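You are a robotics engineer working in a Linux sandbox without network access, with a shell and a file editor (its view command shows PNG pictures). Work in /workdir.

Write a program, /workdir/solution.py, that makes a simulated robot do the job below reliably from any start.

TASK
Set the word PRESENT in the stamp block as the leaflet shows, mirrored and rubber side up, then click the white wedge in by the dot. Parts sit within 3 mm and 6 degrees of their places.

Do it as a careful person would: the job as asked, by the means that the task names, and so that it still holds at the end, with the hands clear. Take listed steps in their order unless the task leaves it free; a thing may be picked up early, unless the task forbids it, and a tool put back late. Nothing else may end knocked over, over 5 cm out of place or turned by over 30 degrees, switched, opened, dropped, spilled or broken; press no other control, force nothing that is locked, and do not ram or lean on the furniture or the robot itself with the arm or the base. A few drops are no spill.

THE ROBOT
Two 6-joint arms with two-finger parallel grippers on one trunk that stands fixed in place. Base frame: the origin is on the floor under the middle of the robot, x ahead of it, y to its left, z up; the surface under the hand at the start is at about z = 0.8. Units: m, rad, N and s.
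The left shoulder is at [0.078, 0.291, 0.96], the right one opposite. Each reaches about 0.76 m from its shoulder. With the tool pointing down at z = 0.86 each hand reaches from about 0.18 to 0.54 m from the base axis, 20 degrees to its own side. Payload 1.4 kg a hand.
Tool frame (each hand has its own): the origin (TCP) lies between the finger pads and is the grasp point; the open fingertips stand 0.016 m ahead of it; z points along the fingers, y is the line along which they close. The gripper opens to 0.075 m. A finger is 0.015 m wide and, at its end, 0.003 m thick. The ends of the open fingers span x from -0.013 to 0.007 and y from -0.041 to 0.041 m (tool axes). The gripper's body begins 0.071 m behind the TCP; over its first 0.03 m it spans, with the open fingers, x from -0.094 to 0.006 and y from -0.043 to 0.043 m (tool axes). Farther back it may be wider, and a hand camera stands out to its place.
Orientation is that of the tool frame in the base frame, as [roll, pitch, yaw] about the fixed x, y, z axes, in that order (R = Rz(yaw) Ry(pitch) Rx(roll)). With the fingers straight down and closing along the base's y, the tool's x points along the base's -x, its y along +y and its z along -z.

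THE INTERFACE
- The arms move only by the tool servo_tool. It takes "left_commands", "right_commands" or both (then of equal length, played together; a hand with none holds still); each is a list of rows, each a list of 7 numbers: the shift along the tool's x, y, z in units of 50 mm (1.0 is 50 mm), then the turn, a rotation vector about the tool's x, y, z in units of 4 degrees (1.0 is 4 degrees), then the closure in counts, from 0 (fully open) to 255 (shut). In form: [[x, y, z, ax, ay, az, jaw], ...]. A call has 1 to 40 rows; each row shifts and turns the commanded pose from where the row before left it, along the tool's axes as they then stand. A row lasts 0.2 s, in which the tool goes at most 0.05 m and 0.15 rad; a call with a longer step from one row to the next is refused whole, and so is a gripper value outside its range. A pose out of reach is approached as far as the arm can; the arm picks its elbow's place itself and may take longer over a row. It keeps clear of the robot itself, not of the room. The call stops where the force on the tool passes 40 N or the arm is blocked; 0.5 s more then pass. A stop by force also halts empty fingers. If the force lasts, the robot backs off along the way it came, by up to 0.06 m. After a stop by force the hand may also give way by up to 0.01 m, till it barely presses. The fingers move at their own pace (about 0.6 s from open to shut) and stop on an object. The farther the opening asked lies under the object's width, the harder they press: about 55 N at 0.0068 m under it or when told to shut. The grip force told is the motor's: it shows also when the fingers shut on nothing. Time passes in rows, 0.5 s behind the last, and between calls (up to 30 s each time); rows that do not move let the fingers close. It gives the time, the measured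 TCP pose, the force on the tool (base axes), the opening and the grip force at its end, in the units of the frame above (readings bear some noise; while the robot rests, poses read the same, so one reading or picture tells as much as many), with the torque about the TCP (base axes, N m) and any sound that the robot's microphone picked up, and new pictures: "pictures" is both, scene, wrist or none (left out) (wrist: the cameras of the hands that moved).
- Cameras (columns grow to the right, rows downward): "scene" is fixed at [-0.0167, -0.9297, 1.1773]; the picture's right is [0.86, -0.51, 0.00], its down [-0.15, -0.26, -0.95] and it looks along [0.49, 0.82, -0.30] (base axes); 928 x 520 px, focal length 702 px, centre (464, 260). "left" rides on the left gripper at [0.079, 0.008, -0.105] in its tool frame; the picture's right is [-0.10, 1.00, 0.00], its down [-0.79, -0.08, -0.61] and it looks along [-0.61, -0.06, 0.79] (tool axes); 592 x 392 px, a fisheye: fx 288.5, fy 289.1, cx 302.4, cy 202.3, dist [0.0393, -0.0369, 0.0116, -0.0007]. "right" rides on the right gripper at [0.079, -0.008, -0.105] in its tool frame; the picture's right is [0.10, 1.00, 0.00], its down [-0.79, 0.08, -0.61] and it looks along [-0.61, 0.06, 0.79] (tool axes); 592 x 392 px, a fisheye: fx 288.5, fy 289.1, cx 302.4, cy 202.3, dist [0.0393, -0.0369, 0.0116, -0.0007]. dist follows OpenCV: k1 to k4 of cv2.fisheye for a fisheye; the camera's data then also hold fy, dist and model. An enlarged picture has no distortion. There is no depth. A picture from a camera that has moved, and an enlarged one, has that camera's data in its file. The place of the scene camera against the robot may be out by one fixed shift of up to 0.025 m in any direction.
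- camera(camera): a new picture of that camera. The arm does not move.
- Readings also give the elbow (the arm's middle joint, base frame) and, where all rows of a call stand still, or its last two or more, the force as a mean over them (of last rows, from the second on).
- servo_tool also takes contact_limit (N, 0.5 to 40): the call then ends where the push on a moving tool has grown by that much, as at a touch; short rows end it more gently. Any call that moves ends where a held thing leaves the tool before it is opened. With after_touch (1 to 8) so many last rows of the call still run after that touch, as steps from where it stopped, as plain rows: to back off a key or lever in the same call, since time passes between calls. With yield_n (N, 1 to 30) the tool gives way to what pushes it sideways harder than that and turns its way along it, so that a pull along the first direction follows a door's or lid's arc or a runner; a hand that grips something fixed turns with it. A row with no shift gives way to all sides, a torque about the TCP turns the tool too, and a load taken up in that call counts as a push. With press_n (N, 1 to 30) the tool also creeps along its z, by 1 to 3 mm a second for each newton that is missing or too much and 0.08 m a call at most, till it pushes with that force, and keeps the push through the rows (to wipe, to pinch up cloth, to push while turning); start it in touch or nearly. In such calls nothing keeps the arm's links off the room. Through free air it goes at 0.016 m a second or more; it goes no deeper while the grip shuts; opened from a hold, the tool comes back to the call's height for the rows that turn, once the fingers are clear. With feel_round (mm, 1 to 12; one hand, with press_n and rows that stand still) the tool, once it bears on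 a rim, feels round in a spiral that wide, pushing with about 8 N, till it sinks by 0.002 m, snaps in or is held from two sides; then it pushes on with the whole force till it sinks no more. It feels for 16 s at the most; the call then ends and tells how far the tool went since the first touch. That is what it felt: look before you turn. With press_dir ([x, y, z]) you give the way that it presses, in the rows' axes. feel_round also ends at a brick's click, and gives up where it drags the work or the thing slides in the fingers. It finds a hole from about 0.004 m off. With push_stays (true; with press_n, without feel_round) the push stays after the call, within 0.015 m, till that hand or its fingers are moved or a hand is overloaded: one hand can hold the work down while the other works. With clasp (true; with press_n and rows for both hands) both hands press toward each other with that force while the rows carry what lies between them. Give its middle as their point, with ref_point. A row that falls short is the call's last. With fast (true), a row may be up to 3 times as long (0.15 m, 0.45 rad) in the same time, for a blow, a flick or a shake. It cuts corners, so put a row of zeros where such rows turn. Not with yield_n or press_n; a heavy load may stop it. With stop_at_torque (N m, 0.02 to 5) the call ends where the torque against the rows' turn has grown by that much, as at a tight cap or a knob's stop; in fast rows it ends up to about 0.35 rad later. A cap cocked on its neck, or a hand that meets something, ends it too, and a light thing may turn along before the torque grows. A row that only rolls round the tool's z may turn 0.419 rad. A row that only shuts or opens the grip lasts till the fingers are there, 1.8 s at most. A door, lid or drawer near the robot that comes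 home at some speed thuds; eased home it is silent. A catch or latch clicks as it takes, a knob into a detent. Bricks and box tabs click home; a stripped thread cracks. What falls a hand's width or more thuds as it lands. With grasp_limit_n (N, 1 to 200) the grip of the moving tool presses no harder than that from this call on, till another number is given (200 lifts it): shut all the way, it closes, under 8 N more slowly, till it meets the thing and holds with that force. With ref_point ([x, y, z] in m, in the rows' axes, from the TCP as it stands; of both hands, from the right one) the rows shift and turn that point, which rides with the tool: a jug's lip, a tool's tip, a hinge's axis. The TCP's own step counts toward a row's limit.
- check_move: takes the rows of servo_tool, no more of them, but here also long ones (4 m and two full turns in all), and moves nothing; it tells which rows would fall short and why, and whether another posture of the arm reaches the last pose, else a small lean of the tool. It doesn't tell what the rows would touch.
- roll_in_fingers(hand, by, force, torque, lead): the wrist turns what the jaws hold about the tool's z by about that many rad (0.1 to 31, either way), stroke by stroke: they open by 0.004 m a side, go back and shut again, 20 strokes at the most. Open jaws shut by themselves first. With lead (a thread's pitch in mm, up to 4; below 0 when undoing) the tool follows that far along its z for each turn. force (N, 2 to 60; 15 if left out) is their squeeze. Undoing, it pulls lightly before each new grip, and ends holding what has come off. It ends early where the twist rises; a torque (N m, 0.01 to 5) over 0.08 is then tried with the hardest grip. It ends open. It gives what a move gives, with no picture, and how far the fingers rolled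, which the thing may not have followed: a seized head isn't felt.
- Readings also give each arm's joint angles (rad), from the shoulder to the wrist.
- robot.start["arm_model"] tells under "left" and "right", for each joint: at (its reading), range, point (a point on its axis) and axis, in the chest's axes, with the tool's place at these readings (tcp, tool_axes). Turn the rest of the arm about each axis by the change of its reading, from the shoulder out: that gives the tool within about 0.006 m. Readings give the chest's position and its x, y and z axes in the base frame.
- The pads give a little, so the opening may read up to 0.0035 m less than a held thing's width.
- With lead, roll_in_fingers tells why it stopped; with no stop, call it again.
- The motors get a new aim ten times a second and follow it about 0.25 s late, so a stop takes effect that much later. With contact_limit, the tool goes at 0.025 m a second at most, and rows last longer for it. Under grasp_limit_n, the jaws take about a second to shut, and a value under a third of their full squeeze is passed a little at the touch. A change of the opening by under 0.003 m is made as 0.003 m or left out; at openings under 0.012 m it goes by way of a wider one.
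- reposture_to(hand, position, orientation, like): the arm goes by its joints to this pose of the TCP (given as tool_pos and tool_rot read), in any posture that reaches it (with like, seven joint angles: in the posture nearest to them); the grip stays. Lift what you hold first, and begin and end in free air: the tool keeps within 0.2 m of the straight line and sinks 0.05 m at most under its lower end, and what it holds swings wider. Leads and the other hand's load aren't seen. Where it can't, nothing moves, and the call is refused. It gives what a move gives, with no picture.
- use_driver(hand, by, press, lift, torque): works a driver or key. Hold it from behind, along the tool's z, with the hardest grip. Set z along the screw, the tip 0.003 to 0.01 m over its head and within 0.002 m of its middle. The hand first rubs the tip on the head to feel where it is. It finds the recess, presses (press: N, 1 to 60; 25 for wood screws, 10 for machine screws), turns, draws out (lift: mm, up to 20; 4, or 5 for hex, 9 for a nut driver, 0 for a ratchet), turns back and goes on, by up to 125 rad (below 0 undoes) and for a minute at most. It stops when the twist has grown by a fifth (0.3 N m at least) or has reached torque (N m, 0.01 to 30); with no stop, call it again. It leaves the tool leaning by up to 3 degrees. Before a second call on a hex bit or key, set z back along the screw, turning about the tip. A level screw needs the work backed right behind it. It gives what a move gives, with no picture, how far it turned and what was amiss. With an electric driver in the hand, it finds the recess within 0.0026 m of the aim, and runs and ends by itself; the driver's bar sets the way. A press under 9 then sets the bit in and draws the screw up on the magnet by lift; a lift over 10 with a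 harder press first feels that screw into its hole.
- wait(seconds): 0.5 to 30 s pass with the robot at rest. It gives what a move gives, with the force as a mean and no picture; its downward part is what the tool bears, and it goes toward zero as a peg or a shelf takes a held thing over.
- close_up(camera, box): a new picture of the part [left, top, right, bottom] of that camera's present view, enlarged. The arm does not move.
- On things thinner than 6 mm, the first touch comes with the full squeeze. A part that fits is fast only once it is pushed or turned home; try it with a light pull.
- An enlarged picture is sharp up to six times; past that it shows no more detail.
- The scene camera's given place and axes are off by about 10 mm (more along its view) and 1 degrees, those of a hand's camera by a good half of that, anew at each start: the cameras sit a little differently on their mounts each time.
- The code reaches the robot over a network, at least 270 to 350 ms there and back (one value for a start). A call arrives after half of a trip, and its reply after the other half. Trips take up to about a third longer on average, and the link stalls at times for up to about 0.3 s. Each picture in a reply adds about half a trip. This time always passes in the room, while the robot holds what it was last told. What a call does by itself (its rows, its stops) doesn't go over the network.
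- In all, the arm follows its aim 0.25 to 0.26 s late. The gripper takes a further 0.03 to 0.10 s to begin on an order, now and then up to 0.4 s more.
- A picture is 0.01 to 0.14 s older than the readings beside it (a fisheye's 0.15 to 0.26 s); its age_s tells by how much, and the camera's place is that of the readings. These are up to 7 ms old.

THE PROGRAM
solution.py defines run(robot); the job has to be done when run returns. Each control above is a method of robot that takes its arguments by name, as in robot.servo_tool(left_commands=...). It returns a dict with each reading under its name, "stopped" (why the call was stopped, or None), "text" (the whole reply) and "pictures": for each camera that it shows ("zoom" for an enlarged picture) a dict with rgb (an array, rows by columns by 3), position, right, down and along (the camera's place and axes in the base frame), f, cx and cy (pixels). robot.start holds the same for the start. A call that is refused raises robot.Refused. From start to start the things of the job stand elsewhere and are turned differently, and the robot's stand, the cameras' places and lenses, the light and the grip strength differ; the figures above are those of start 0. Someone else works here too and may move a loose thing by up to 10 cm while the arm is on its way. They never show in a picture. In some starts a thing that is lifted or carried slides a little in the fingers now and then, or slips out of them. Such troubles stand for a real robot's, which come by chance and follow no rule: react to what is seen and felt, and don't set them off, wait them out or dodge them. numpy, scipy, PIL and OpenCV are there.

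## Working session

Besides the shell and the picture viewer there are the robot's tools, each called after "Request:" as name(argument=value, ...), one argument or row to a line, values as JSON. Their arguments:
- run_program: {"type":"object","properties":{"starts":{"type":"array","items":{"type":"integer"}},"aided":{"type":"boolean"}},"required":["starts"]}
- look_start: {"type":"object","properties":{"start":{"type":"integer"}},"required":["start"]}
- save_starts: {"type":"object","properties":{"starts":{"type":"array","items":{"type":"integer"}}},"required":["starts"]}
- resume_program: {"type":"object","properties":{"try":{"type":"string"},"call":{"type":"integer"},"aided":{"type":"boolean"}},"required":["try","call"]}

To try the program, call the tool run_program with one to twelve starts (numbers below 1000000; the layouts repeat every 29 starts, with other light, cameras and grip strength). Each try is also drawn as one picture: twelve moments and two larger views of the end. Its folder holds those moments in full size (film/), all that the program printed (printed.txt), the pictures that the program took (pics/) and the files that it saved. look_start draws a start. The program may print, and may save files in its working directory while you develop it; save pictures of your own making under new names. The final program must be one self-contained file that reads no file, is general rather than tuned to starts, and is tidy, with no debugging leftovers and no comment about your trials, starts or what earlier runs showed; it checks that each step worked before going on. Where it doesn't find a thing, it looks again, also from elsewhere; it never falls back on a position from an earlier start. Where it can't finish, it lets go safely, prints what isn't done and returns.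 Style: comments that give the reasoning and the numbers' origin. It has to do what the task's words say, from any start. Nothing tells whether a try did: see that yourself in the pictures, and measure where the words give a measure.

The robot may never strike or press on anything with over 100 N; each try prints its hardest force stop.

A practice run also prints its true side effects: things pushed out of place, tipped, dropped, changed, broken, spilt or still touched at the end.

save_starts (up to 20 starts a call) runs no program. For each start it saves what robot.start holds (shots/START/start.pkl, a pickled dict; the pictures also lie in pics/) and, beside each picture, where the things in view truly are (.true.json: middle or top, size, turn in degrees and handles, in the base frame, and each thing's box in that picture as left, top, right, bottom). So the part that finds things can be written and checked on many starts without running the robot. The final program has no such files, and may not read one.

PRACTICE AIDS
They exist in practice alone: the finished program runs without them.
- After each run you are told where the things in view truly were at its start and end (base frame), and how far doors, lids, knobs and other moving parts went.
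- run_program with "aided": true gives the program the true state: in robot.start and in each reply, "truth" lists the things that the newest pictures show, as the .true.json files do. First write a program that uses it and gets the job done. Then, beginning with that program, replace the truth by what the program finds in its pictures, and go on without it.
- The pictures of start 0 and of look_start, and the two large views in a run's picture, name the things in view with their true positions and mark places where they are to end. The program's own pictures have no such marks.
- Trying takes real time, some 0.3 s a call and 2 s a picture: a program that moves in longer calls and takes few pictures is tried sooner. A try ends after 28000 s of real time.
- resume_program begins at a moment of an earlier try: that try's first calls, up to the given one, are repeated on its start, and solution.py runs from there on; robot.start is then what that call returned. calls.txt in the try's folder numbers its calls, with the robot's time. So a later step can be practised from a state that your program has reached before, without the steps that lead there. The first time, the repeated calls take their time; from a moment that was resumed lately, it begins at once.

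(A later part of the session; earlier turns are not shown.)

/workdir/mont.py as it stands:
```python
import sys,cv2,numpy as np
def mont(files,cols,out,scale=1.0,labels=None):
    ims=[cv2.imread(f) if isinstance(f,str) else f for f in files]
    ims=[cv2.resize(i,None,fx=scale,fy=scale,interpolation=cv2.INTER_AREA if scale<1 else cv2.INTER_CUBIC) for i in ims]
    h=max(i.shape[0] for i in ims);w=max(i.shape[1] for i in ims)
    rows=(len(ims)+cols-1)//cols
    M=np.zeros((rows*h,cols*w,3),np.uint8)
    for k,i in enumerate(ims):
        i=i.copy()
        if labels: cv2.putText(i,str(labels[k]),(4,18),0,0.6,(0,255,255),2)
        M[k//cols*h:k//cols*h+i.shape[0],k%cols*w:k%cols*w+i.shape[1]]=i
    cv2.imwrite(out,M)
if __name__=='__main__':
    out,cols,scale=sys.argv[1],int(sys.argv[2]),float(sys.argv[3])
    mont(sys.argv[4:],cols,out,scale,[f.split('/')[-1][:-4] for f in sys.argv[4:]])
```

```bash
cd /workdir && cat src/4_find.py
```

```text
# ---------------------------------------------------------------------------------------------
# Finding a part's pose
# ---------------------------------------------------------------------------------------------

def resting_turns(leaning):
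    """Orientations 15 degrees apart: flat on each face and, if leaning, also resting on an edge."""
    tilts = rad(np.arange(0, 360, 15 if leaning else 90))
    turns = np.concatenate([rot(0, tilts), rot(1, tilts), rot(1, np.pi / 2) @ rot(2, tilts)])
    turns = turns[np.unique(turns[:, 2].round(3) + 0.0, axis=0, return_index=True)[1]]
    return (rot(2, rad(np.arange(0, 360, 15)))[:, None] @ turns).reshape(-1, 3, 3)


def lean(T):
    """The angle by which a part is off resting flat on a face."""
    return np.arccos(np.abs(T[..., 2, :3]).max(-1).clip(0, 1))


def flattened(T, up=UP):
    """The pose turned the shortest way until a face looks straight up."""
    along = up @ T[:3, :3]
    axis = np.abs(along).argmax()
    about = unit(np.cross(T[:3, axis] * np.sign(along[axis]), up))
    turn = Rotation.from_rotvec(about * np.arccos(min(1, abs(along[axis])))).as_matrix()
    return pose(turn @ T[:3, :3], T[:3, 3])


def by_a_step(point, radius):
    """Whether a part within radius (mm) of the point could lean on a step of the ground."""
    span = np.linspace(-1, 1, 5) * (radius + 14) / 1000
    return np.ptp(ground(point + grid(span, span, [0]))) > 0


def facing(part, eyes):
    """For eyes in the part's frame: which edges show, which of them border it, and how squarely
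    each spot is seen."""
    turned = np.einsum("...ei,efi->...ef", unit(eyes[..., None, :] - part.edges[:, :3]), part.faces) > 0.05
    one, both = turned[..., 0] != turned[..., 1], turned.all(-1)
    shown = np.select([part.kinds == CORNER, part.kinds == LETTER_TOP], [one | both, one & turned[..., 1]], both)
    square = np.einsum("...si,si->...s", unit(eyes[..., None, :] - part.spots), part.normals).clip(0)
    return shown, one & (part.kinds == CORNER), square


def feature_maps(view, part, axes, distance, half, solids):
    """A square of the picture, as a camera with these axes would show it at a pixel to the
    millimetre: four maps of likeness, then eight of straight sharp edges, one for each direction."""
    span = (np.arange(6 * half + 3) - 3 * half - 1) / 3000          # worked out three times finer
    points = view.eye + np.stack(np.broadcast_arrays(span, span[:, None], distance), -1) @ axes.T
    pixels = view.pixels(points)
    tone = sample(view.tone, pixels)
    size = (2 * half + 1,) * 2
    maps = [cv2.resize(m, size, interpolation=cv2.INTER_AREA) for m in view.likeness(tone ** 2 - 4, part.colour)]
    dx, dy = (cv2.Sobel(tone, -1, *order, scale=1 / 8) for order in ((1, 0), (0, 1)))
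    for angle in np.arange(8) * np.pi / 8:
        c, s = np.cos(angle), np.sin(angle)
        y, x = np.mgrid[-6:7, -6:7]
        line = np.exp(-0.5 * ((x * c + y * s) / 0.6) ** 2 - 0.5 * ((y * c - x * s) / 3) ** 2)
        line = (line / line.sum()).astype(np.float32)
        across = norm(cv2.filter2D(dy * np.float32(c) - dx * np.float32(s), -1, line.T[::-1]), axis=-1)
        along = cv2.filter2D(norm(dx * np.float32(c) + dy * np.float32(s), axis=-1), -1, line.T[::-1])
        sharp = (across - blur(across, 4)).clip(0)                  # leaves out soft shadows
        maps.append(blur(cv2.dilate(sharp / (sharp + along + 0.02), np.ones((3, 3))), 1.5)[1::3, 1::3])
    maps = np.array(maps, np.float32)
    seen = view.sees(points[1::3, 1::3].reshape(-1, 3), solids).reshape(size)
    return np.where(seen, maps, np.float32([0.5] * 4 + [0.2] * 8)[:, None, None])


def rough_poses(view, part, turns, near, radius, solids=()):
    """Slides the part in each orientation over the picture as a template, within radius (mm) of a
    point. Gives each one's best score and pose; how far off it is, this cannot tell."""
    ahead = unit(near - view.eye)
    right = unit(np.cross(ahead, view.pose[:3, 1]))
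    axes, distance = np.c_[right, np.cross(ahead, right), ahead], norm(near - view.eye)
    half = radius + 24                             # no part reaches 24 mm from its middle
    maps = feature_maps(view, part, axes, distance, half, solids)

    def project(points):
        local = points @ np.swapaxes(turns, 1, 2) @ axes
        return local[..., :2] * 1000 * distance / (distance + local[..., 2:])

    shown, border, square = facing(part, (view.eye - near) @ turns)
    places = project(part.edges[:, :3])
    along = project(part.edges[:, :3] + 1e-4 * part.edges[:, 3:]) - places
    direction = np.round(np.arctan2(along[..., 1], along[..., 0]) * 8 / np.pi).astype(int) % 8
    length = shown * norm(along, axis=-1)
    terms = [(places, 4 + direction, length / length.sum(1, keepdims=True)),
             (project(part.spots), part.shows, square / square.sum(1, keepdims=True) * (1 if part.colour else 0.3))]
    if part.colour:
        terms.append((places + 2 * unit(places), OUTSIDE, 0.6 * border / border.sum(1, keepdims=True)))
    side = 2 * half + 1
    cells = np.hstack([(kind * side + half + at[..., 1].round()) * side + half + at[..., 0].round()
                       for at, kind, _ in terms]).astype(int)
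    weights = np.hstack([weight for _, _, weight in terms])
    rows, columns = np.nonzero(weights)
    used, which = np.unique(cells[rows, columns], return_inverse=True)
    templates = sparse.csr_matrix((weights[rows, columns].astype(np.float32), (rows, which)))
    shifts = np.array([s for s in product(range(-radius, radius + 1), repeat=2) if np.hypot(*s) <= radius])
    scores = templates @ maps.ravel()[used[:, None] + shifts @ [1, side]]
    rays = np.c_[shifts[scores.argmax(1)] / 1000, np.full(len(turns), distance)] @ axes.T
    return scores.max(1), pose(turns, view.eye + rays)


def difference(part, A, B):
    """How far the part's corners lie apart between two poses."""
    corners = grid((-1, 1), (-1, 1), (-1, 1)) * part.half
    twins = [corners, corners * [-1, -1, 1]][:1 + part.symmetric]
    return min(norm(apply(A, corners) - apply(B, twin), axis=-1).max() for twin in twins)


def ranked(entries):
    """Tuples that begin with a score, the highest first."""
    return sorted(entries, key=lambda entry: -entry[0])


def distinct(part, found):
    """Pairs of score and pose, the best first, without those that nearly repeat a better one."""
    kept = []
    for score, T in ranked(found):
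        if all(difference(part, T, other) > 0.005 for _, other in kept):
            kept.append((score, T))
    return kept


def shown_edges(view, part, T, solids):
    """The indices of the part's edge points that the view shows, and which of them border it."""
    eye = apply(inv(T), [view.eye])[0]
    shown, border, _ = facing(part, eye)
    shown &= ~hidden(eye, part.edges[:, :3], part.pieces)
    shown[shown] = view.sees(apply(T, part.edges[shown, :3]), solids)
    return np.flatnonzero(shown), border[shown]


def match_edges(view, part, T, solids, reach):
    """Looks within reach (mm) of each shown edge point for an edge with the right colours on its
    two sides. Gives the points, the offsets (mm), their slopes, how clear each find is and how much
    it counts."""
    shown, border = shown_edges(view, part, T, solids)
    edges, kinds, (wall, floor) = part.edges[shown], part.kinds[shown], np.swapaxes(part.faces[shown], 0, 1)
    scale = view.scale(T[:3, 3])
    pixels, normals = view.edge_normals(T, edges)
    # The normals are to point away from the body's colour, or away from the dark letter.
    inward = np.select([kinds[:, None] == PLATE_FOOT, kinds[:, None] == LETTER_FOOT],
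                       [wall - floor, floor - wall], -wall - floor)
    normals *= -np.sign(((view.pixels(apply(T, edges[:, :3] + 1e-4 * inward)) - pixels) * normals).sum(1))[:, None]

    width = (0.55 if part.colour else 1.1) * scale                 # pixels; the wedge's edges are faint but long
    reach, beside = max(1.5, reach * scale), max(1.5, width)
    step = max(0.5, reach / 14)
    side = int(np.ceil(beside / step))
    count = int(np.ceil(reach / step)) + 1
    offsets = np.arange(-count - side, count + side + 1) * step
    tones = profiles(view.tone, pixels, normals, offsets, 1.1 * width)
    slope = norm(np.gradient(tones, step, axis=1), axis=-1)
    steepness = slope[:, side:-side]
    body, light = view.likeness(tones ** 2 - 4, part.colour)[BODY], np.log(tones.mean(-1))
    inner, outer = body[:, :-2 * side], body[:, 2 * side:]
    crease, letter = ((kinds == CORNER) & ~border)[:, None], (kinds >= LETTER_FOOT)[:, None]
    if part.colour:
        right = np.where(crease, inner * outer, inner * (1 - 0.85 * outer))
        right = np.where(letter, (1 - inner) * ramp(light[:, 2 * side:] - light[:, :-2 * side], 0, 0.12), right)
        worth = np.where(crease[:, 0], 0.4, 1)     # light may fall alike on the two faces of a crease
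    else:
        # The white wedge takes on the tints round it, and the paper is white too. But its edges
        # are sharp, which shadows and the marks on the paper are not.
        right = 0.6 + 0.4 * np.where(crease, np.maximum(inner, outer), inner * (1 - 0.5 * outer))
        steepness = (steepness - 0.65 * (slope[:, :-2 * side] + slope[:, 2 * side:])).clip(0)
        # The crease of a face seen edge-on would only count that face's outline twice.
        sight = unit(apply(inv(T), [view.eye]) - edges[:, :3])
        square = np.minimum((sight * wall).sum(1), (sight * floor).sum(1))
        worth = np.where(crease[:, 0], 0.8 * ramp(square, 0.08, 0.25), 1)
    offset, _ = nearest_peak(steepness * (0.03 + right), offsets[side:-side], 0.7 * reach)
    at = np.arange(len(offset)), np.round(offset / step).astype(int).clip(-count, count) + count
    clarity = ramp(steepness[at] / view.grain, 1.5, 5) * ramp(right[at], 0.05, 0.5)
    slopes = view.edge_slopes(T, edges, pixels, normals)
    return apply(T, edges[:, :3]), offset / scale, slopes / scale, clarity, worth * min(1, scale / 3)


def fit_part(view, part, T, rule, prior, solids, reaches=(2.5, 1.5, 1.0, 0.7)):
    """The pose near T whose edges fit the picture, drawn by prior to the pose that rule(T) gives."""
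    for reach in reaches:
        _, offsets, slopes, clarity, worth = match_edges(view, part, T, solids, reach)
        R, aim = T[:3, :3], rule(T)
        slopes = (slopes.reshape(-1, 2, 3) @ R.T).reshape(-1, 6)
        pull = untwist(pose(aim[:3, :3] @ R.T, aim[:3, 3] - T[:3, 3]))
        step, _ = robust_step(slopes, offsets, 0.3 * clarity * worth, reach / 3, prior, pull)
        T = pose(twist(step)[:3, :3] @ R, T[:3, 3] + step[:3])
    return T


def fit_resting(view, part, T, solids):
    """Refines the pose of a part that lies on the ground, flat or leaning as it is in T."""
    if lean(T) > 0.05:
        T = fit_part(view, part, T, part.settled, firmness((0.01, 0.01, 0.002, 0.2, 0.2, 0.3)), solids)
    if lean(T) <= 0.05:
        T = fit_part(view, part, T, lambda A: part.settled(flattened(A)),
                     firmness((0.01, 0.01, 0.0005, 0.01, 0.01, 0.3)), solids)
    return T


def count_edges(view, part, T, solids):
    """How many of the part's edge points the picture shows just where this pose has them, how
    many it plainly lacks, and how many are in view. Along the ground, edges may fade in the shade."""
    points, offsets, _, clarity, worth = match_edges(view, part, T, solids, 1.0)
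    offsets = np.abs(offsets) * min(1, view.scale(T[:3, 3]) / 2)
    near = ramp(offsets, 0.6, 0.25) if part.colour else ramp(offsets, 0.45, 0.15)
    raised = points[:, 2] > apply(T, part.skin)[:, 2].min() + 0.0012
    return clarity * near @ worth, (1 - clarity) * raised @ worth, worth.sum()


def edge_share(view, part, T, solids):
    found, _, total = count_edges(view, part, T, solids)
    return found / (total + 8)                     # a few points alone prove little


def face_share(view, part, T, solids):
    """The share of a stamp's faces that show in their colours, which have to end at its outline."""
    _, border, weights = facing(part, apply(inv(T), [view.eye])[0])
    rim = apply(T, part.edges[border, :3])
    ahead, outward = unit(T[:3, 3] - view.eye), rim - T[:3, 3]
    points = np.vstack([apply(T, part.spots), rim + 0.0015 * unit(outward - np.outer(outward @ ahead, ahead))])
    shows, weights = np.r_[part.shows, np.full(len(rim), OUTSIDE)], np.r_[weights, np.full(len(rim), 0.5)]
    right = view.likeness(sample(view.rgb, view.pixels(points)), part.colour)[shows, np.arange(len(points))]
    weights *= view.sees(points, solids) * min(1, view.scale(T[:3, 3]) / 3)
    return right @ weights / (weights.sum() + 4)


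def merit(view, part, T, solids):
    """One score for a resting pose. Leaning is less likely than lying flat."""
    if part.colour:                                # faces count only as far as edges bear them out
        edges = edge_share(view, part, T, solids)
        score = (edges + min(face_share(view, part, T, solids), edges + 0.25)) / 2
    else:
        # The wedge's box fits either way round, and by shares it would do as well to leave the taper
        # unexplained. Hence a sum, scaled so that its top's 36 points alone come to 0.6. A wide
        # picture is too coarse for lacking edges to tell anything.
        found, lacking, _ = count_edges(view, part, T, solids)
        score = 0.34 + (found - lacking * ramp(view.scale(T[:3, 3]), 2, 4)) / 140
    return score - 0.03 * (lean(T) > 0.1)


def locate(view, part, near, radius, solids):
    """Resting poses within radius (mm) of a point, as pairs of score and pose, the best first."""
    def refined(T):
        T = fit_resting(view, part, T, solids)
        return merit(view, part, T, solids), T

    leaning, eye = by_a_step(near, radius), view.eye
    scores, poses = rough_poses(view, part, resting_turns(leaning), near, radius)
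    starts = []
    for T in poses[np.argsort(0.02 * (lean(poses) > 0.1) - scores)[:400]]:
        ray = T[:3, 3] - eye
        for _ in range(3):                         # along the line of sight, onto what it rests on
            T[:3, 3] = eye + ray * (part.settled(T)[2, 3] - eye[2]) / ray[2]
        if all(difference(part, T, other) > 0.005 for other in starts):
            starts.append(T)
            if len(starts) == (16 if leaning else 7):
                break
    found = ranked(map(refined, starts))
    # The same box may also lie the other way round.
    return distinct(part, found + [refined(found[0][1] @ pose(rot(axis, np.pi))) for axis in range(3)])


def locate_held(view, part, tool, held, solids):
    """How well a held part's edges fit and its pose in the tool frame, given where it was before."""
    def refine(start, spread, reaches):
        T = fit_part(view, part, start, lambda _: start, firmness(spread, tool[:3, :3]), solids, reaches)
        return edge_share(view, part, T, solids), inv(tool) @ T

    before = tool @ held
    stayed = refine(before, (0.0005, 0.0005, 0.0005, 0.01, 0.015, 0.01), (1.2, 0.7, 0.7))
    # Between flat pads it can only slide along them and turn about the line of closing.
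    play = 0.02 if np.abs(held[1, :3]).max() > 0.97 else 0.15
    turns = (tool @ pose(rot(1, rad(np.arange(-60, 61, 6)))) @ held)[:, :3, :3]
    scores, poses = rough_poses(view, part, turns, before[:3, 3], 10, solids)
    starts = [before, *poses[np.argsort(-scores)[:4]]]
    if stayed[0] < 0.7:                            # the block's colour can mislead the template
        aside = unit(np.cross(tool[:3, 1], view.eye - before[:3, 3]))
        starts += [pose(R, before[:3, 3] + shift * aside) for R in turns[6:15:2] for shift in (-0.004, 0, 0.004)]
    slid = [refine(T, (0.003, 0.001, 0.003, play, 0.1, play), (2, 1.5, 1, 0.7, 0.7)) for T in starts]
    # In the shadow over the slot a false pose can gain a tenth, the more the farther it may go;
    # a true slip gains far more.
    gains = [score - stayed[0] - 0.08 - 10 * difference(part, now, held) for score, now in slid]
    return slid[np.argmax(gains)] if max(gains) > 0 else stayed


def locate_near(view, part, T, solids):
    """Score and pose of a part that still lies as in T, but may seem shifted by the arm's error.
    It is not put back on the ground: from a flat angle that would magnify the error."""
    shifted = rough_poses(view, part, T[None, :3, :3], T[:3, 3], 8, solids)[1][0]
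    prior = firmness((0.0015, 0.0015, 0.0015, 0.02, 0.02, 0.08))
    poses = [fit_part(view, part, start, lambda _: start, prior, solids) for start in (T, shifted)]
    return ranked((merit(view, part, A, solids), A) for A in poses)[0]
```

```bash
cd /workdir && ls runs/026_start319/dbg | awk -F. '$1+0>=620 && $1+0<=660' | tr '\n' ' '; python3 mont.py m1.png 4 1 runs/026_start319/dbg/0626.jpg runs/026_start319/dbg/0629.jpg runs/026_start319/dbg/0634.jpg runs/026_start319/dbg/0637.jpg runs/026_start319/dbg/0641.jpg runs/026_start319/dbg/0645.jpg runs/026_start319/dbg/0657.jpg runs/026_start319/dbg/1055.jpg; python3 -c "
from PIL import Image; print(Image.open('m1.png').size)"
```

```text
0622.jpg 0626.jpg 0629.jpg 0634.jpg 0637.jpg 0641.jpg 0645.jpg 0648.jpg 0649.jpg 0650.jpg 0651.jpg 0652.jpg 0653.jpg 0654.jpg 0657.jpg (1120, 560)
```

View /workdir/m1.png

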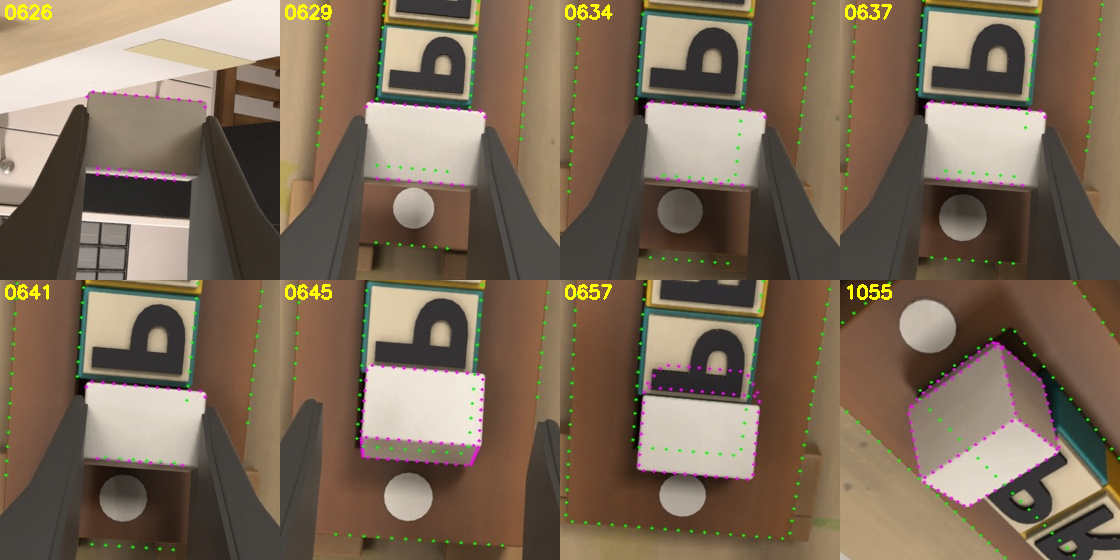

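```bash
cd /workdir && cat > x10.py <<'EOF'
import glob,re
rows=[]
for f in sorted(glob.glob('runs/02[3-6]_start*/log.txt'))+sorted(glob.glob('runs/01[57]_start*/log.txt')):
    prev=None
    for l in open(f):
        m=re.match(r'\[(\d+) (\d+)\] load (\w+) ([\d.]+) \[(.*?)\] (-?[\d.]+) \((.*?)\) yaw (-?\d+) tilt (\d+) ERR \[(.*?)\] dyaw (-?\d+) ttilt (\d+)',l)
        if m:
            rows.append((f.split('/')[1],int(m[1]),m[3],float(m[4]),float(m[6]),int(m[9]),int(m[12]),int(m[11]),m[5],m[10]))
print(len(rows),'load checks;', sum(r[2]=='wedge' for r in rows),'wedge')
for r in rows:
    if abs(r[4])>70 and (r[2]=='wedge' or abs(r[5]-r[6])>4): print(r)
EOF
python3 x10.py | cut -c1-170
```

```text
3032 load checks; 469 wedge
('023_start113', 99, 'N', 0.78, 229.0, 12, 0, -180, '1.8 0.3 3.6', ' 2.9 -1.  -1.7')
('023_start113', 150, 'N', 0.69, -96.0, 6, 0, 0, '-1.9  0.   0.6', ' 0.8  1.6 -0.9')
('023_start124', 362, 'wedge', 0.67, 104.0, 84, 90, 62, '1.  0.6 0.6', '-0.1  1.7 -0.3')
('023_start125', 338, 'wedge', 0.75, 97.0, 84, 89, 27, '-0.   0.1  1.7', ' 2.9  1.2 -1.3')
('023_start126', 165, 'S', 0.69, 134.0, 98, 91, -1, '0.2 0.1 2.1', '-1.   0.1 -0.6')
('023_start127', 211, 'S', 0.74, -95.0, 6, 0, 0, '-1.1 -0.  -0. ', ' 0.9 -1.2 -0.6')
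('023_start266', 251, 'P', 0.7, -189.0, 11, 1, 0, '-1.3  0.1 -1.5', ' 0.2 -2.4  0.9')
('024_start130', 298, 'wedge', 0.67, -159.0, 9, 1, 179, ' 0.2  0.1 -0.4', '1.1 0.2 1.1')
('024_start130', 303, 'wedge', 0.69, 110.0, 6, 8, 179, '-0.8 -0.1  0.1', '-0.9 -1.2  0.9')
('024_start134', 368, 'wedge', 0.71, 109.0, 6, 1, 0, '-1.  -0.2  3.3', ' 1.2 -0.4 -1.8')
('024_start136', 389, 'wedge', 0.67, 207.0, 12, 2, 0, '-1.3  0.3  4. ', '1.1 2.2 0.4')
('024_start136', 394, 'wedge', 0.75, -209.0, 13, 12, 0, '-1.8  0.1 -1.3', ' 1.   0.3 -0.3')
('024_start139', 230, 'S', 0.75, -86.0, 5, 0, 0, '-0.8  0.2 -0.9', '-0.5  0.7  1.2')
('024_start139', 302, 'E', 0.68, -114.0, 6, 1, 0, '-1.1  0.  -0.1', ' 0.6 -1.9  0.5')
('024_start139', 466, 'wedge', 0.76, 158.0, 9, 4, 0, ' 2.2  0.5 -1.9', '-0.   0.8  3.5')
('025_start138', 310, 'P', 0.72, -105.0, 6, 1, 0, '-1.6 -0.1  0.2', '-0.1  2.  -0.8')
('025_start138', 333, 'wedge', 0.67, 172.0, 4, 5, -180, '-0.3  0.   3.7', ' 1.9 -0.4 -3.2')
('025_start138', 367, 'wedge', 0.64, 200.0, 11, 1, 0, ' 0.7 -0.1  1.2', ' 0.5  0.1 -0.5')
('025_start138', 370, 'wedge', 0.72, -195.0, 1, 1, 0, '-1.   0.  -0.7', '0.7 0.4 0.5')
('025_start140', 478, 'wedge', 0.73, 253.0, 77, 90, -92, '1.5 0.1 2.2', ' 0.1  5.1 -1.7')
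('025_start140', 522, 'wedge', 0.54, -756.0, 65, 22, 179, '-5.2 -2.6 -2.9', '-3.5 -0.9  3.9')
('025_start142', 386, 'wedge', 0.7, -103.0, 6, 0, -180, '-0.5  2.1 -0.9', ' 3.1 -1.7 -0. ')
('025_start143', 158, 'S', 0.75, -94.0, 6, 1, 0, '-1.   0.  -0.3', ' 0.3 -1.6  0. ')
('025_start143', 312, 'wedge', 0.53, 181.0, 79, 90, 112, ' 1.  -0.   0.9', '-0.3  0.4 -1.5')
('025_start143', 315, 'wedge', 0.65, -103.0, 6, 11, 179, '-1.1 -1.9 -0.1', '-1.5  0.3  0.2')
('025_start147', 469, 'wedge', 0.49, 204.0, 89, 91, 82, ' 2.1 -1.   3.6', '-13.2  -5.3  11.5')
('025_start151', 644, 'wedge', 0.62, 111.0, 83, 90, 144, '1.1 0.2 0.8', ' 1.3 -1.1 -0.7')
('025_start152', 213, 'S', 0.69, 76.0, 5, 0, 0, ' 1.1 -0.  -0.2', '-0.2 -0.1  0.4')
('025_start152', 327, 'S', 0.73, -162.0, 9, 3, 0, '-1.2 -0.  -1.1', '-0.4 -3.3  0.2')
('025_start168', 370, 'P', 0.72, -134.0, 8, 0, 0, '-0.6  0.  -1.5', ' 1.  -2.5  1.2')
('025_start168', 415, 'wedge', 0.72, 105.0, 84, 90, 162, '1.  0.4 0.4', ' 1.3 -1.2 -0.9')
('026_start319', 629, 'wedge', 0.73, 203.0, 11, 0, 0, '1.4 0.1 1.8', ' 0.2  2.  -0.8')
('026_start319', 1074, 'wedge', 0.72, 106.0, 13, 18, 180, '1.5 0.4 1.3', '-0.7  1.1 -0.5')
('026_start325', 117, 'N', 0.76, -147.0, 9, 1, 0, '-2.3  0.   0.4', ' 0.  -0.7 -1.4')
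('026_start325', 373, 'wedge', 0.57, -114.0, 97, 90, 79, '-0.1  0.2  1.3', ' 1.6  0.1 -0.6')
('026_start325', 376, 'wedge', 0.73, 202.0, 79, 83, -179, '-0.1 -0.   0.5', ' 1.2  0.2 -0.5')
('026_start330', 213, 'S', 0.75, -100.0, 6, 0, 0, '-1.  -0.  -0.4', '-0.1 -1.8  0.2')
('026_start336', 147, 'S', 0.87, -103.0, 6, 0, 0, '-1.5  0.   0.4', ' 1.  -2.   0.5')
('026_start336', 201, 'E', 0.8, -123.0, 7, 0, 0, '-1.   0.  -0.6', ' 0.7 -2.4 -0.7')
('026_start342', 392, 'P', 0.74, -147.0, 7, 1, 0, '-0.5  0.6 -2. ', '-1.6  0.5  0.7')
('026_start342', 444, 'wedge', 0.71, 101.0, 83, 90, 66, '0.5 0.6 0.2', ' 0.2 -0.2 -0.8')
('026_start345', 222, 'S', 0.59, -96.0, 6, 0, 0, ' 1.2 -0.1 -2.4', ' 0.4 -0.9  2.2')
('026_start345', 360, 'wedge', 0.64, 158.0, 82, 90, -60, '-0.6  0.4  0.3', ' 2.1 -1.  -0.9')
('026_start345', 363, 'wedge', 0.74, -99.0, 6, 9, 180, '-0.6 -0.  -0.2', ' 0.9 -0.2 -1.3')
('015_start12', 321, 'wedge', 0.71, 205.0, 78, 90, -127, '0.2 0.4 1.9', ' 0.8 -0.2 -1.3')
('015_start33', 275, 'wedge', 0.72, 101.0, 5, 1, 180, '0.4 0.4 1.3', ' 0.5  0.5 -2.3')
('015_start34', 162, 'S', 0.73, -87.0, 5, 0, 0, '-1.1  0.  -0. ', ' 0.  -1.7 -0.2')
('015_start37', 330, 'wedge', 0.57, 111.0, 84, 90, 107, ' 1.7  0.3 -1.3', '-3.6 -5.8  1. ')
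('015_start46', 320, 'wedge', 0.73, 237.0, 76, 90, -145, '2.2 0.2 1.2', ' 0.8 -0.7 -2.1')
('015_start49', 417, 'wedge', 0.72, 102.0, 84, 89, 36, '-0.9  0.3  3. ', ' 2.6  0.5 -0.8')
('015_start54', 223, 'S', 0.78, -96.0, 6, 0, 0, '-1.   0.  -0.3', ' 0.2 -1.8  0.2')
('015_start7', 249, 'S', 0.72, -261.0, 15, 0, 0, '-2.1 -0.1 -1.5', '-0.1 -3.3  0.4')
('017_start104', 325, 'wedge', 0.67, 139.0, 134, 135, -179, '-0.2  0.7 -1.4', '1.2 1.6 0.4')
('017_start114', 165, 'S', 0.74, -103.0, 6, 1, 0, '-0.7 -0.  -0.9', ' 0.7 -0.8 -0.3')
('017_start114', 220, 'E', 0.7, -122.0, 7, 1, 0, '-1.6 -0.   0.4', ' 0.3 -0.6  2. ')
('017_start114', 320, 'wedge', 0.71, 226.0, 78, 90, -125, '2.1 0.  1.4', ' 1.   1.3 -2.3')
('017_start115', 324, 'wedge', 0.69, 189.0, 11, 1, -1, '0.3 0.  3. ', ' 0.9 -0.8 -2.4')
('017_start117', 326, 'wedge', 0.73, 188.0, 79, 90, 98, '1.4 0.2 1.3', ' 0.3 -1.2 -1.7')
('017_start118', 418, 'wedge', 0.72, 82.0, 85, 90, -88, '-2.1  0.6  2. ', ' 1.7 -2.9 -1.3')
('017_start120', 303, 'wedge', 0.73, 104.0, 84, 90, 117, '1.3 0.3 0.2', ' 0.4  0.2 -0.4')
('017_start120', 311, 'wedge', 0.73, -111.0, 6, 6, -180, '-0.9  0.  -0.7', ' 0.4 -0.5  1. ')
('017_start120', 314, 'wedge', 0.73, 104.0, 6, 1, 180, ' 0.6 -0.1  1. ', ' 0.2  1.4 -0.4')
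('017_start121', 105, 'E', 0.75, -170.0, 10, 0, 0, '-1.4  0.  -0.9', ' 1. -3. -1.')
('017_start122', 321, 'P', 0.73, -131.0, 8, 1, 0, '-1.8  0.2  0.2', ' 0.6 -1.4  0.3')
('017_start122', 341, 'wedge', 0.63, 199.0, 79, 90, 128, '0.4 0.2 0.3', ' 0.3  0.9 -1.8')
('017_start122', 344, 'wedge', 0.76, -437.0, 25, 12, 179, '-1.3  0.1 -5.1', ' 0.3 -2.6  3.7')
('017_start122', 347, 'wedge', 0.7, 239.0, 12, 12, 179, '1.5 0.1 1.5', '-1.1  0.   4. ')
```

```bash
cd /workdir && cat >> x10.py <<'EOF'
print('----')
import numpy as np
# jumps by how they turned out; "first" = first check after the grip
for name,sel in (('wedge',lambda r:r[2]=='wedge'),('stamp',lambda r:r[2]!='wedge')):
    R=[r for r in rows if sel(r)]
    J=[r for r in R if abs(r[4])>70]
    good=[r for r in J if abs(r[5]-r[6])<=3]; bad=[r for r in J if abs(r[5]-r[6])>3]
    miss=[r for r in R if abs(r[4])<=70 and abs(r[5]-r[6])>6]
    print(name,len(R),'jumps good',len(good),'bad',len(bad),'no jump but >6 off',len(miss))
    print('  good sizes',sorted(int(abs(r[4])) for r in good))
    print('  good scores',np.round(sorted(r[3] for r in good),2).tolist())
    print('  bad sizes',sorted(int(abs(r[4])) for r in bad))
EOF
python3 x10.py | sed -n '/----/,$p' | cut -c1-900; cat cases.py | head -50; cat rp.py
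```

```text
----
wedge 469 jumps good 9 bad 33 no jump but >6 off 29
  good sizes [99, 110, 111, 139, 172, 195, 204, 209, 239]
  good scores [0.49, 0.67, 0.67, 0.69, 0.7, 0.72, 0.73, 0.74, 0.75]
  bad sizes [82, 97, 101, 101, 102, 103, 103, 104, 104, 104, 105, 106, 109, 111, 111, 114, 158, 158, 159, 181, 188, 189, 199, 200, 202, 203, 205, 207, 226, 237, 253, 437, 756]
stamp 2563 jumps good 15 bad 30 no jump but >6 off 9
  good sizes [72, 72, 73, 76, 77, 78, 82, 82, 89, 139, 147, 174, 179, 243, 263]
  good scores [0.64, 0.7, 0.73, 0.73, 0.77, 0.77, 0.77, 0.78, 0.8, 0.81, 0.81, 0.84, 0.85, 0.86, 0.87]
  bad sizes [73, 76, 80, 81, 86, 87, 94, 95, 96, 96, 96, 100, 100, 103, 103, 105, 114, 122, 123, 131, 134, 134, 147, 147, 162, 170, 189, 213, 229, 261]
import pickle,rec,numpy as np,os,data
import sol
from sol import *
PARTS={c:Part(n,c,w) for n,c,w in WORD+SPARES}
def cases(run,kinds=None):
    d='/workdir/runs/'+run; L=rec.load(d); f=open(d+('/dbg2' if os.path.exists(d+'/dbg2') else '/dbg')+'/cases.pkl','rb'); B=data.block(int(run.split('start')[1]))
    while True:
        try: c=pickle.load(f)
        except EOFError: return
        for k in range(c['n'],max(0,c['n']-3),-1):
            bl=[t for t in L[k][2].get('truth',[]) if t['name']=='stamp block']
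            if bl: B=np.array(bl[0]['centre'])+[0,0,.012]; break
        if kinds and c['kind'] not in kinds: continue
        r=rec.decode(L[c['n']][2]); V=View(list(r['pictures'].values())[0],c['pose'],c['fingers']); V.board_colour=c['board']
        tt=[t for t in r.get('truth',[]) if t['name'].startswith(c['colour']+' letter' if c['colour'] else 'locking')]
        tt=[dict(t,c=np.array(t['centre'])-B) for t in tt]; c['truth']=min(tt,key=lambda t:norm(t['c']-c['T'][:3,3]),default=None)
        c['view']=V; c['part']=PARTS[c['colour']]; c['run']=run; yield c
# replay a recorded run with the current code, to see where it diverges
import sys,rec,devlog,sol,time
devlog.QUIET[0]=True
R=rec.Replay('runs/'+sys.argv[1]); t=time.time()
try: sol.run(R); print('ended at',R.n,len(R.L))
except R.End as e: print(sys.argv[1],e,len(R.L))
print(time.time()-t)
```

```bash
cd /workdir && cat devlog.py && ls -la runs/026_start319/ runs/026_start319/dbg/cases.pkl runs/024_start130/dbg/cases.pkl runs/015_start7/dbg/cases.pkl; cat build.py; df -h /workdir | tail -1
```

```text
import numpy as np,cv2,os,rec
np.set_printoptions(precision=3,suppress=True,linewidth=200)
S=None; N=[0]; QUIET=[False]; DIR=['dbg']
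def sol():
    if S: return S
    import sol; return vars(sol)
def log(*a):
    if a==('RECOVER',): a+=(__import__('sys').exc_info()[1],)
    if a[0]=='SETBACK' and type(a[1]).__name__!='Setback': a+=('BUG',__import__('traceback').format_exc())
    if not QUIET[0]: print('[%d %.0f]'%(rec.NOW[0],rec.NOW[1]),*a)
    if S and a[0] in('SETBACK','RECOVER','inspect','destination','press','check','load'):
        import sys,pickle; J=sys._getframe(1).f_locals['self']
        hs=[{k:v for k,v in vars(h).items() if k not in('robot','load','reply')} for h in J.hands]
        d=dict(hands=hs,load=[h.load and (J.parts.index(h.load[0]),h.load[1]) for h in J.hands],cur=J.hands.index(J.hand),leaflet=J.leaflet,
               parts=[{k:getattr(p,k) for k in('pose','lost','detail','seated')} for p in J.parts],true=dict(rec.TRUE),n=rec.NOW[0],kind=a[0])
        os.makedirs(DIR[0],exist_ok=True)
        with open(DIR[0]+'/states.pkl','ab') as f: pickle.dump(d,f)
def describe(T,part=None):
    yaw,tilt=np.degrees(np.arctan2(T[1,0],T[0,0])),np.degrees(np.arccos(T[2,2].clip(-1,1)))
    s='(%.1f %.1f %.1f) yaw %.0f tilt %.0f'%(*(T[:3,3]*1e3),yaw,tilt)
    if part is not None and rec.TRUE.get('B') is not None:
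        B,by=rec.TRUE['B']; a=np.radians(-90-by); R=np.array([[np.cos(a),-np.sin(a),0],[np.sin(a),np.cos(a),0],[0,0,1]])
        tt=[(R@(np.array(t['centre'])-B),t) for t in rec.TRUE['all'] if t['name'].startswith(part.colour+' letter' if part.colour else 'locking')]
        if tt:
            c,t=min(tt,key=lambda p:np.linalg.norm(p[0]-T[:3,3])); s+=' ERR %s dyaw %.0f ttilt %d'%(((T[:3,3]-c)*1e3).round(1),(yaw-t['yaw']-np.degrees(a)+180)%360-180,t['tilt'])
    return s
def show(V,part,T,size=.028,px=280):
    if QUIET[0]: return ''
    s=sol(); c=V.pixels(T[None,:3,3])[0]; r=V.scale(T[:3,3])*size*1e3; k=px/2/r
    im=cv2.warpAffine(V.rgb,np.array([[k,0,px/2-k*c[0]],[0,k,px/2-k*c[1]]]),(px,px),flags=cv2.INTER_CUBIC).clip(0,255).astype(np.uint8)[:,:,::-1].copy()
    for u in V.pixels(s['apply'](T,part.edges[s['shown_edges'](V,part,T,[])[0],:3])): cv2.circle(im,tuple(int(a*16) for a in (u-c)*k+px/2),16,(255,0,255),-1,cv2.LINE_AA,4)
    F=s['FIXTURE']; P=F.edges[np.isin(F.names,('slot','rim')),:3]
    for u in V.pixels(P[V.sees(P,F.solids)]): cv2.circle(im,tuple(int(a*16) for a in np.clip((u-c)*k+px/2,-99,999)),14,(0,255,0),-1,cv2.LINE_AA,4)
    os.makedirs(DIR[0],exist_ok=True)
    import sys,pickle; fr=sys._getframe(1); J=fr.f_locals.get('self')
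    with open(DIR[0]+'/cases.pkl','ab') as f: pickle.dump(dict(n=rec.NOW[0],kind=fr.f_code.co_name,name=part.name,colour=part.colour,T=T,pose=V.pose,fingers=V.fingers,board=V.board_colour,tool=J.hand.tool,side=J.hand.side,held=J.hand.load and J.hand.load[1],prior=part.pose,solids=J.solids(part),base=J.hand.base),f)
    cv2.imwrite('%s/%04d.jpg'%(DIR[0],rec.NOW[0]),im); return ''
-rw-r--r-- 1 agent agent 1022171 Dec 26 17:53 runs/015_start7/dbg/cases.pkl
-rw-r--r-- 1 agent agent  810526 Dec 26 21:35 runs/024_start130/dbg/cases.pkl
-rw-r--r-- 1 agent agent 1778333 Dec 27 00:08 runs/026_start319/dbg/cases.pkl

runs/026_start319/:
total 297064
drwxr-xr-x   5 agent agent      4096 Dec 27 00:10 .
drwxr-xr-x 151 agent agent      4096 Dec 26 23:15 ..
-rw-r--r--   1 agent agent     25148 Jan  1  1970 calls.txt
drwxr-xr-x   2 agent agent      4096 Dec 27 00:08 dbg
drwxr-xr-x   2 agent agent      4096 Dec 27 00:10 film
-rw-r--r--   1 agent agent   1568105 Jan  1  1970 film.png
-rw-r--r--   1 agent agent     80559 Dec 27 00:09 log.txt
drwxr-xr-x   2 agent agent     61440 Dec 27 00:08 pics
-rw-r--r--   1 agent agent       121 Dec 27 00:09 printed.txt
-rw-r--r--   1 agent agent 302286037 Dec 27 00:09 rec.pkl
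-rw-r--r--   1 agent agent    127446 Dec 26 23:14 solution.py
import glob,sys,re
s='\n\n'.join(open(f).read().rstrip('\n')+'\n' for f in sorted(glob.glob('/workdir/src/*.py')))
open('/workdir/sol.py','w').write(s+'\nfrom devlog import log,describe,show\n')
def strip(s):
    out=[];depth=0
    for l in s.split('\n'):
        if depth or l.lstrip().startswith('log('):
            depth+=l.count('(')-l.count(')'); continue
        out.append(l)
    return '\n'.join(out)
if 'final' in sys.argv: open('/workdir/solution.py','w').write(strip(s))
if 'dev' in sys.argv:
    open('/workdir/solution.py','w').write(s+"\nimport sys\nsys.path.insert(0,'/workdir')\nfrom devlog import log,describe,show\nimport rec,devlog\ndevlog.S=globals()\nrun=rec.wrap(run)\n")
/dev/vda        252G   28G   54G  34% /
```

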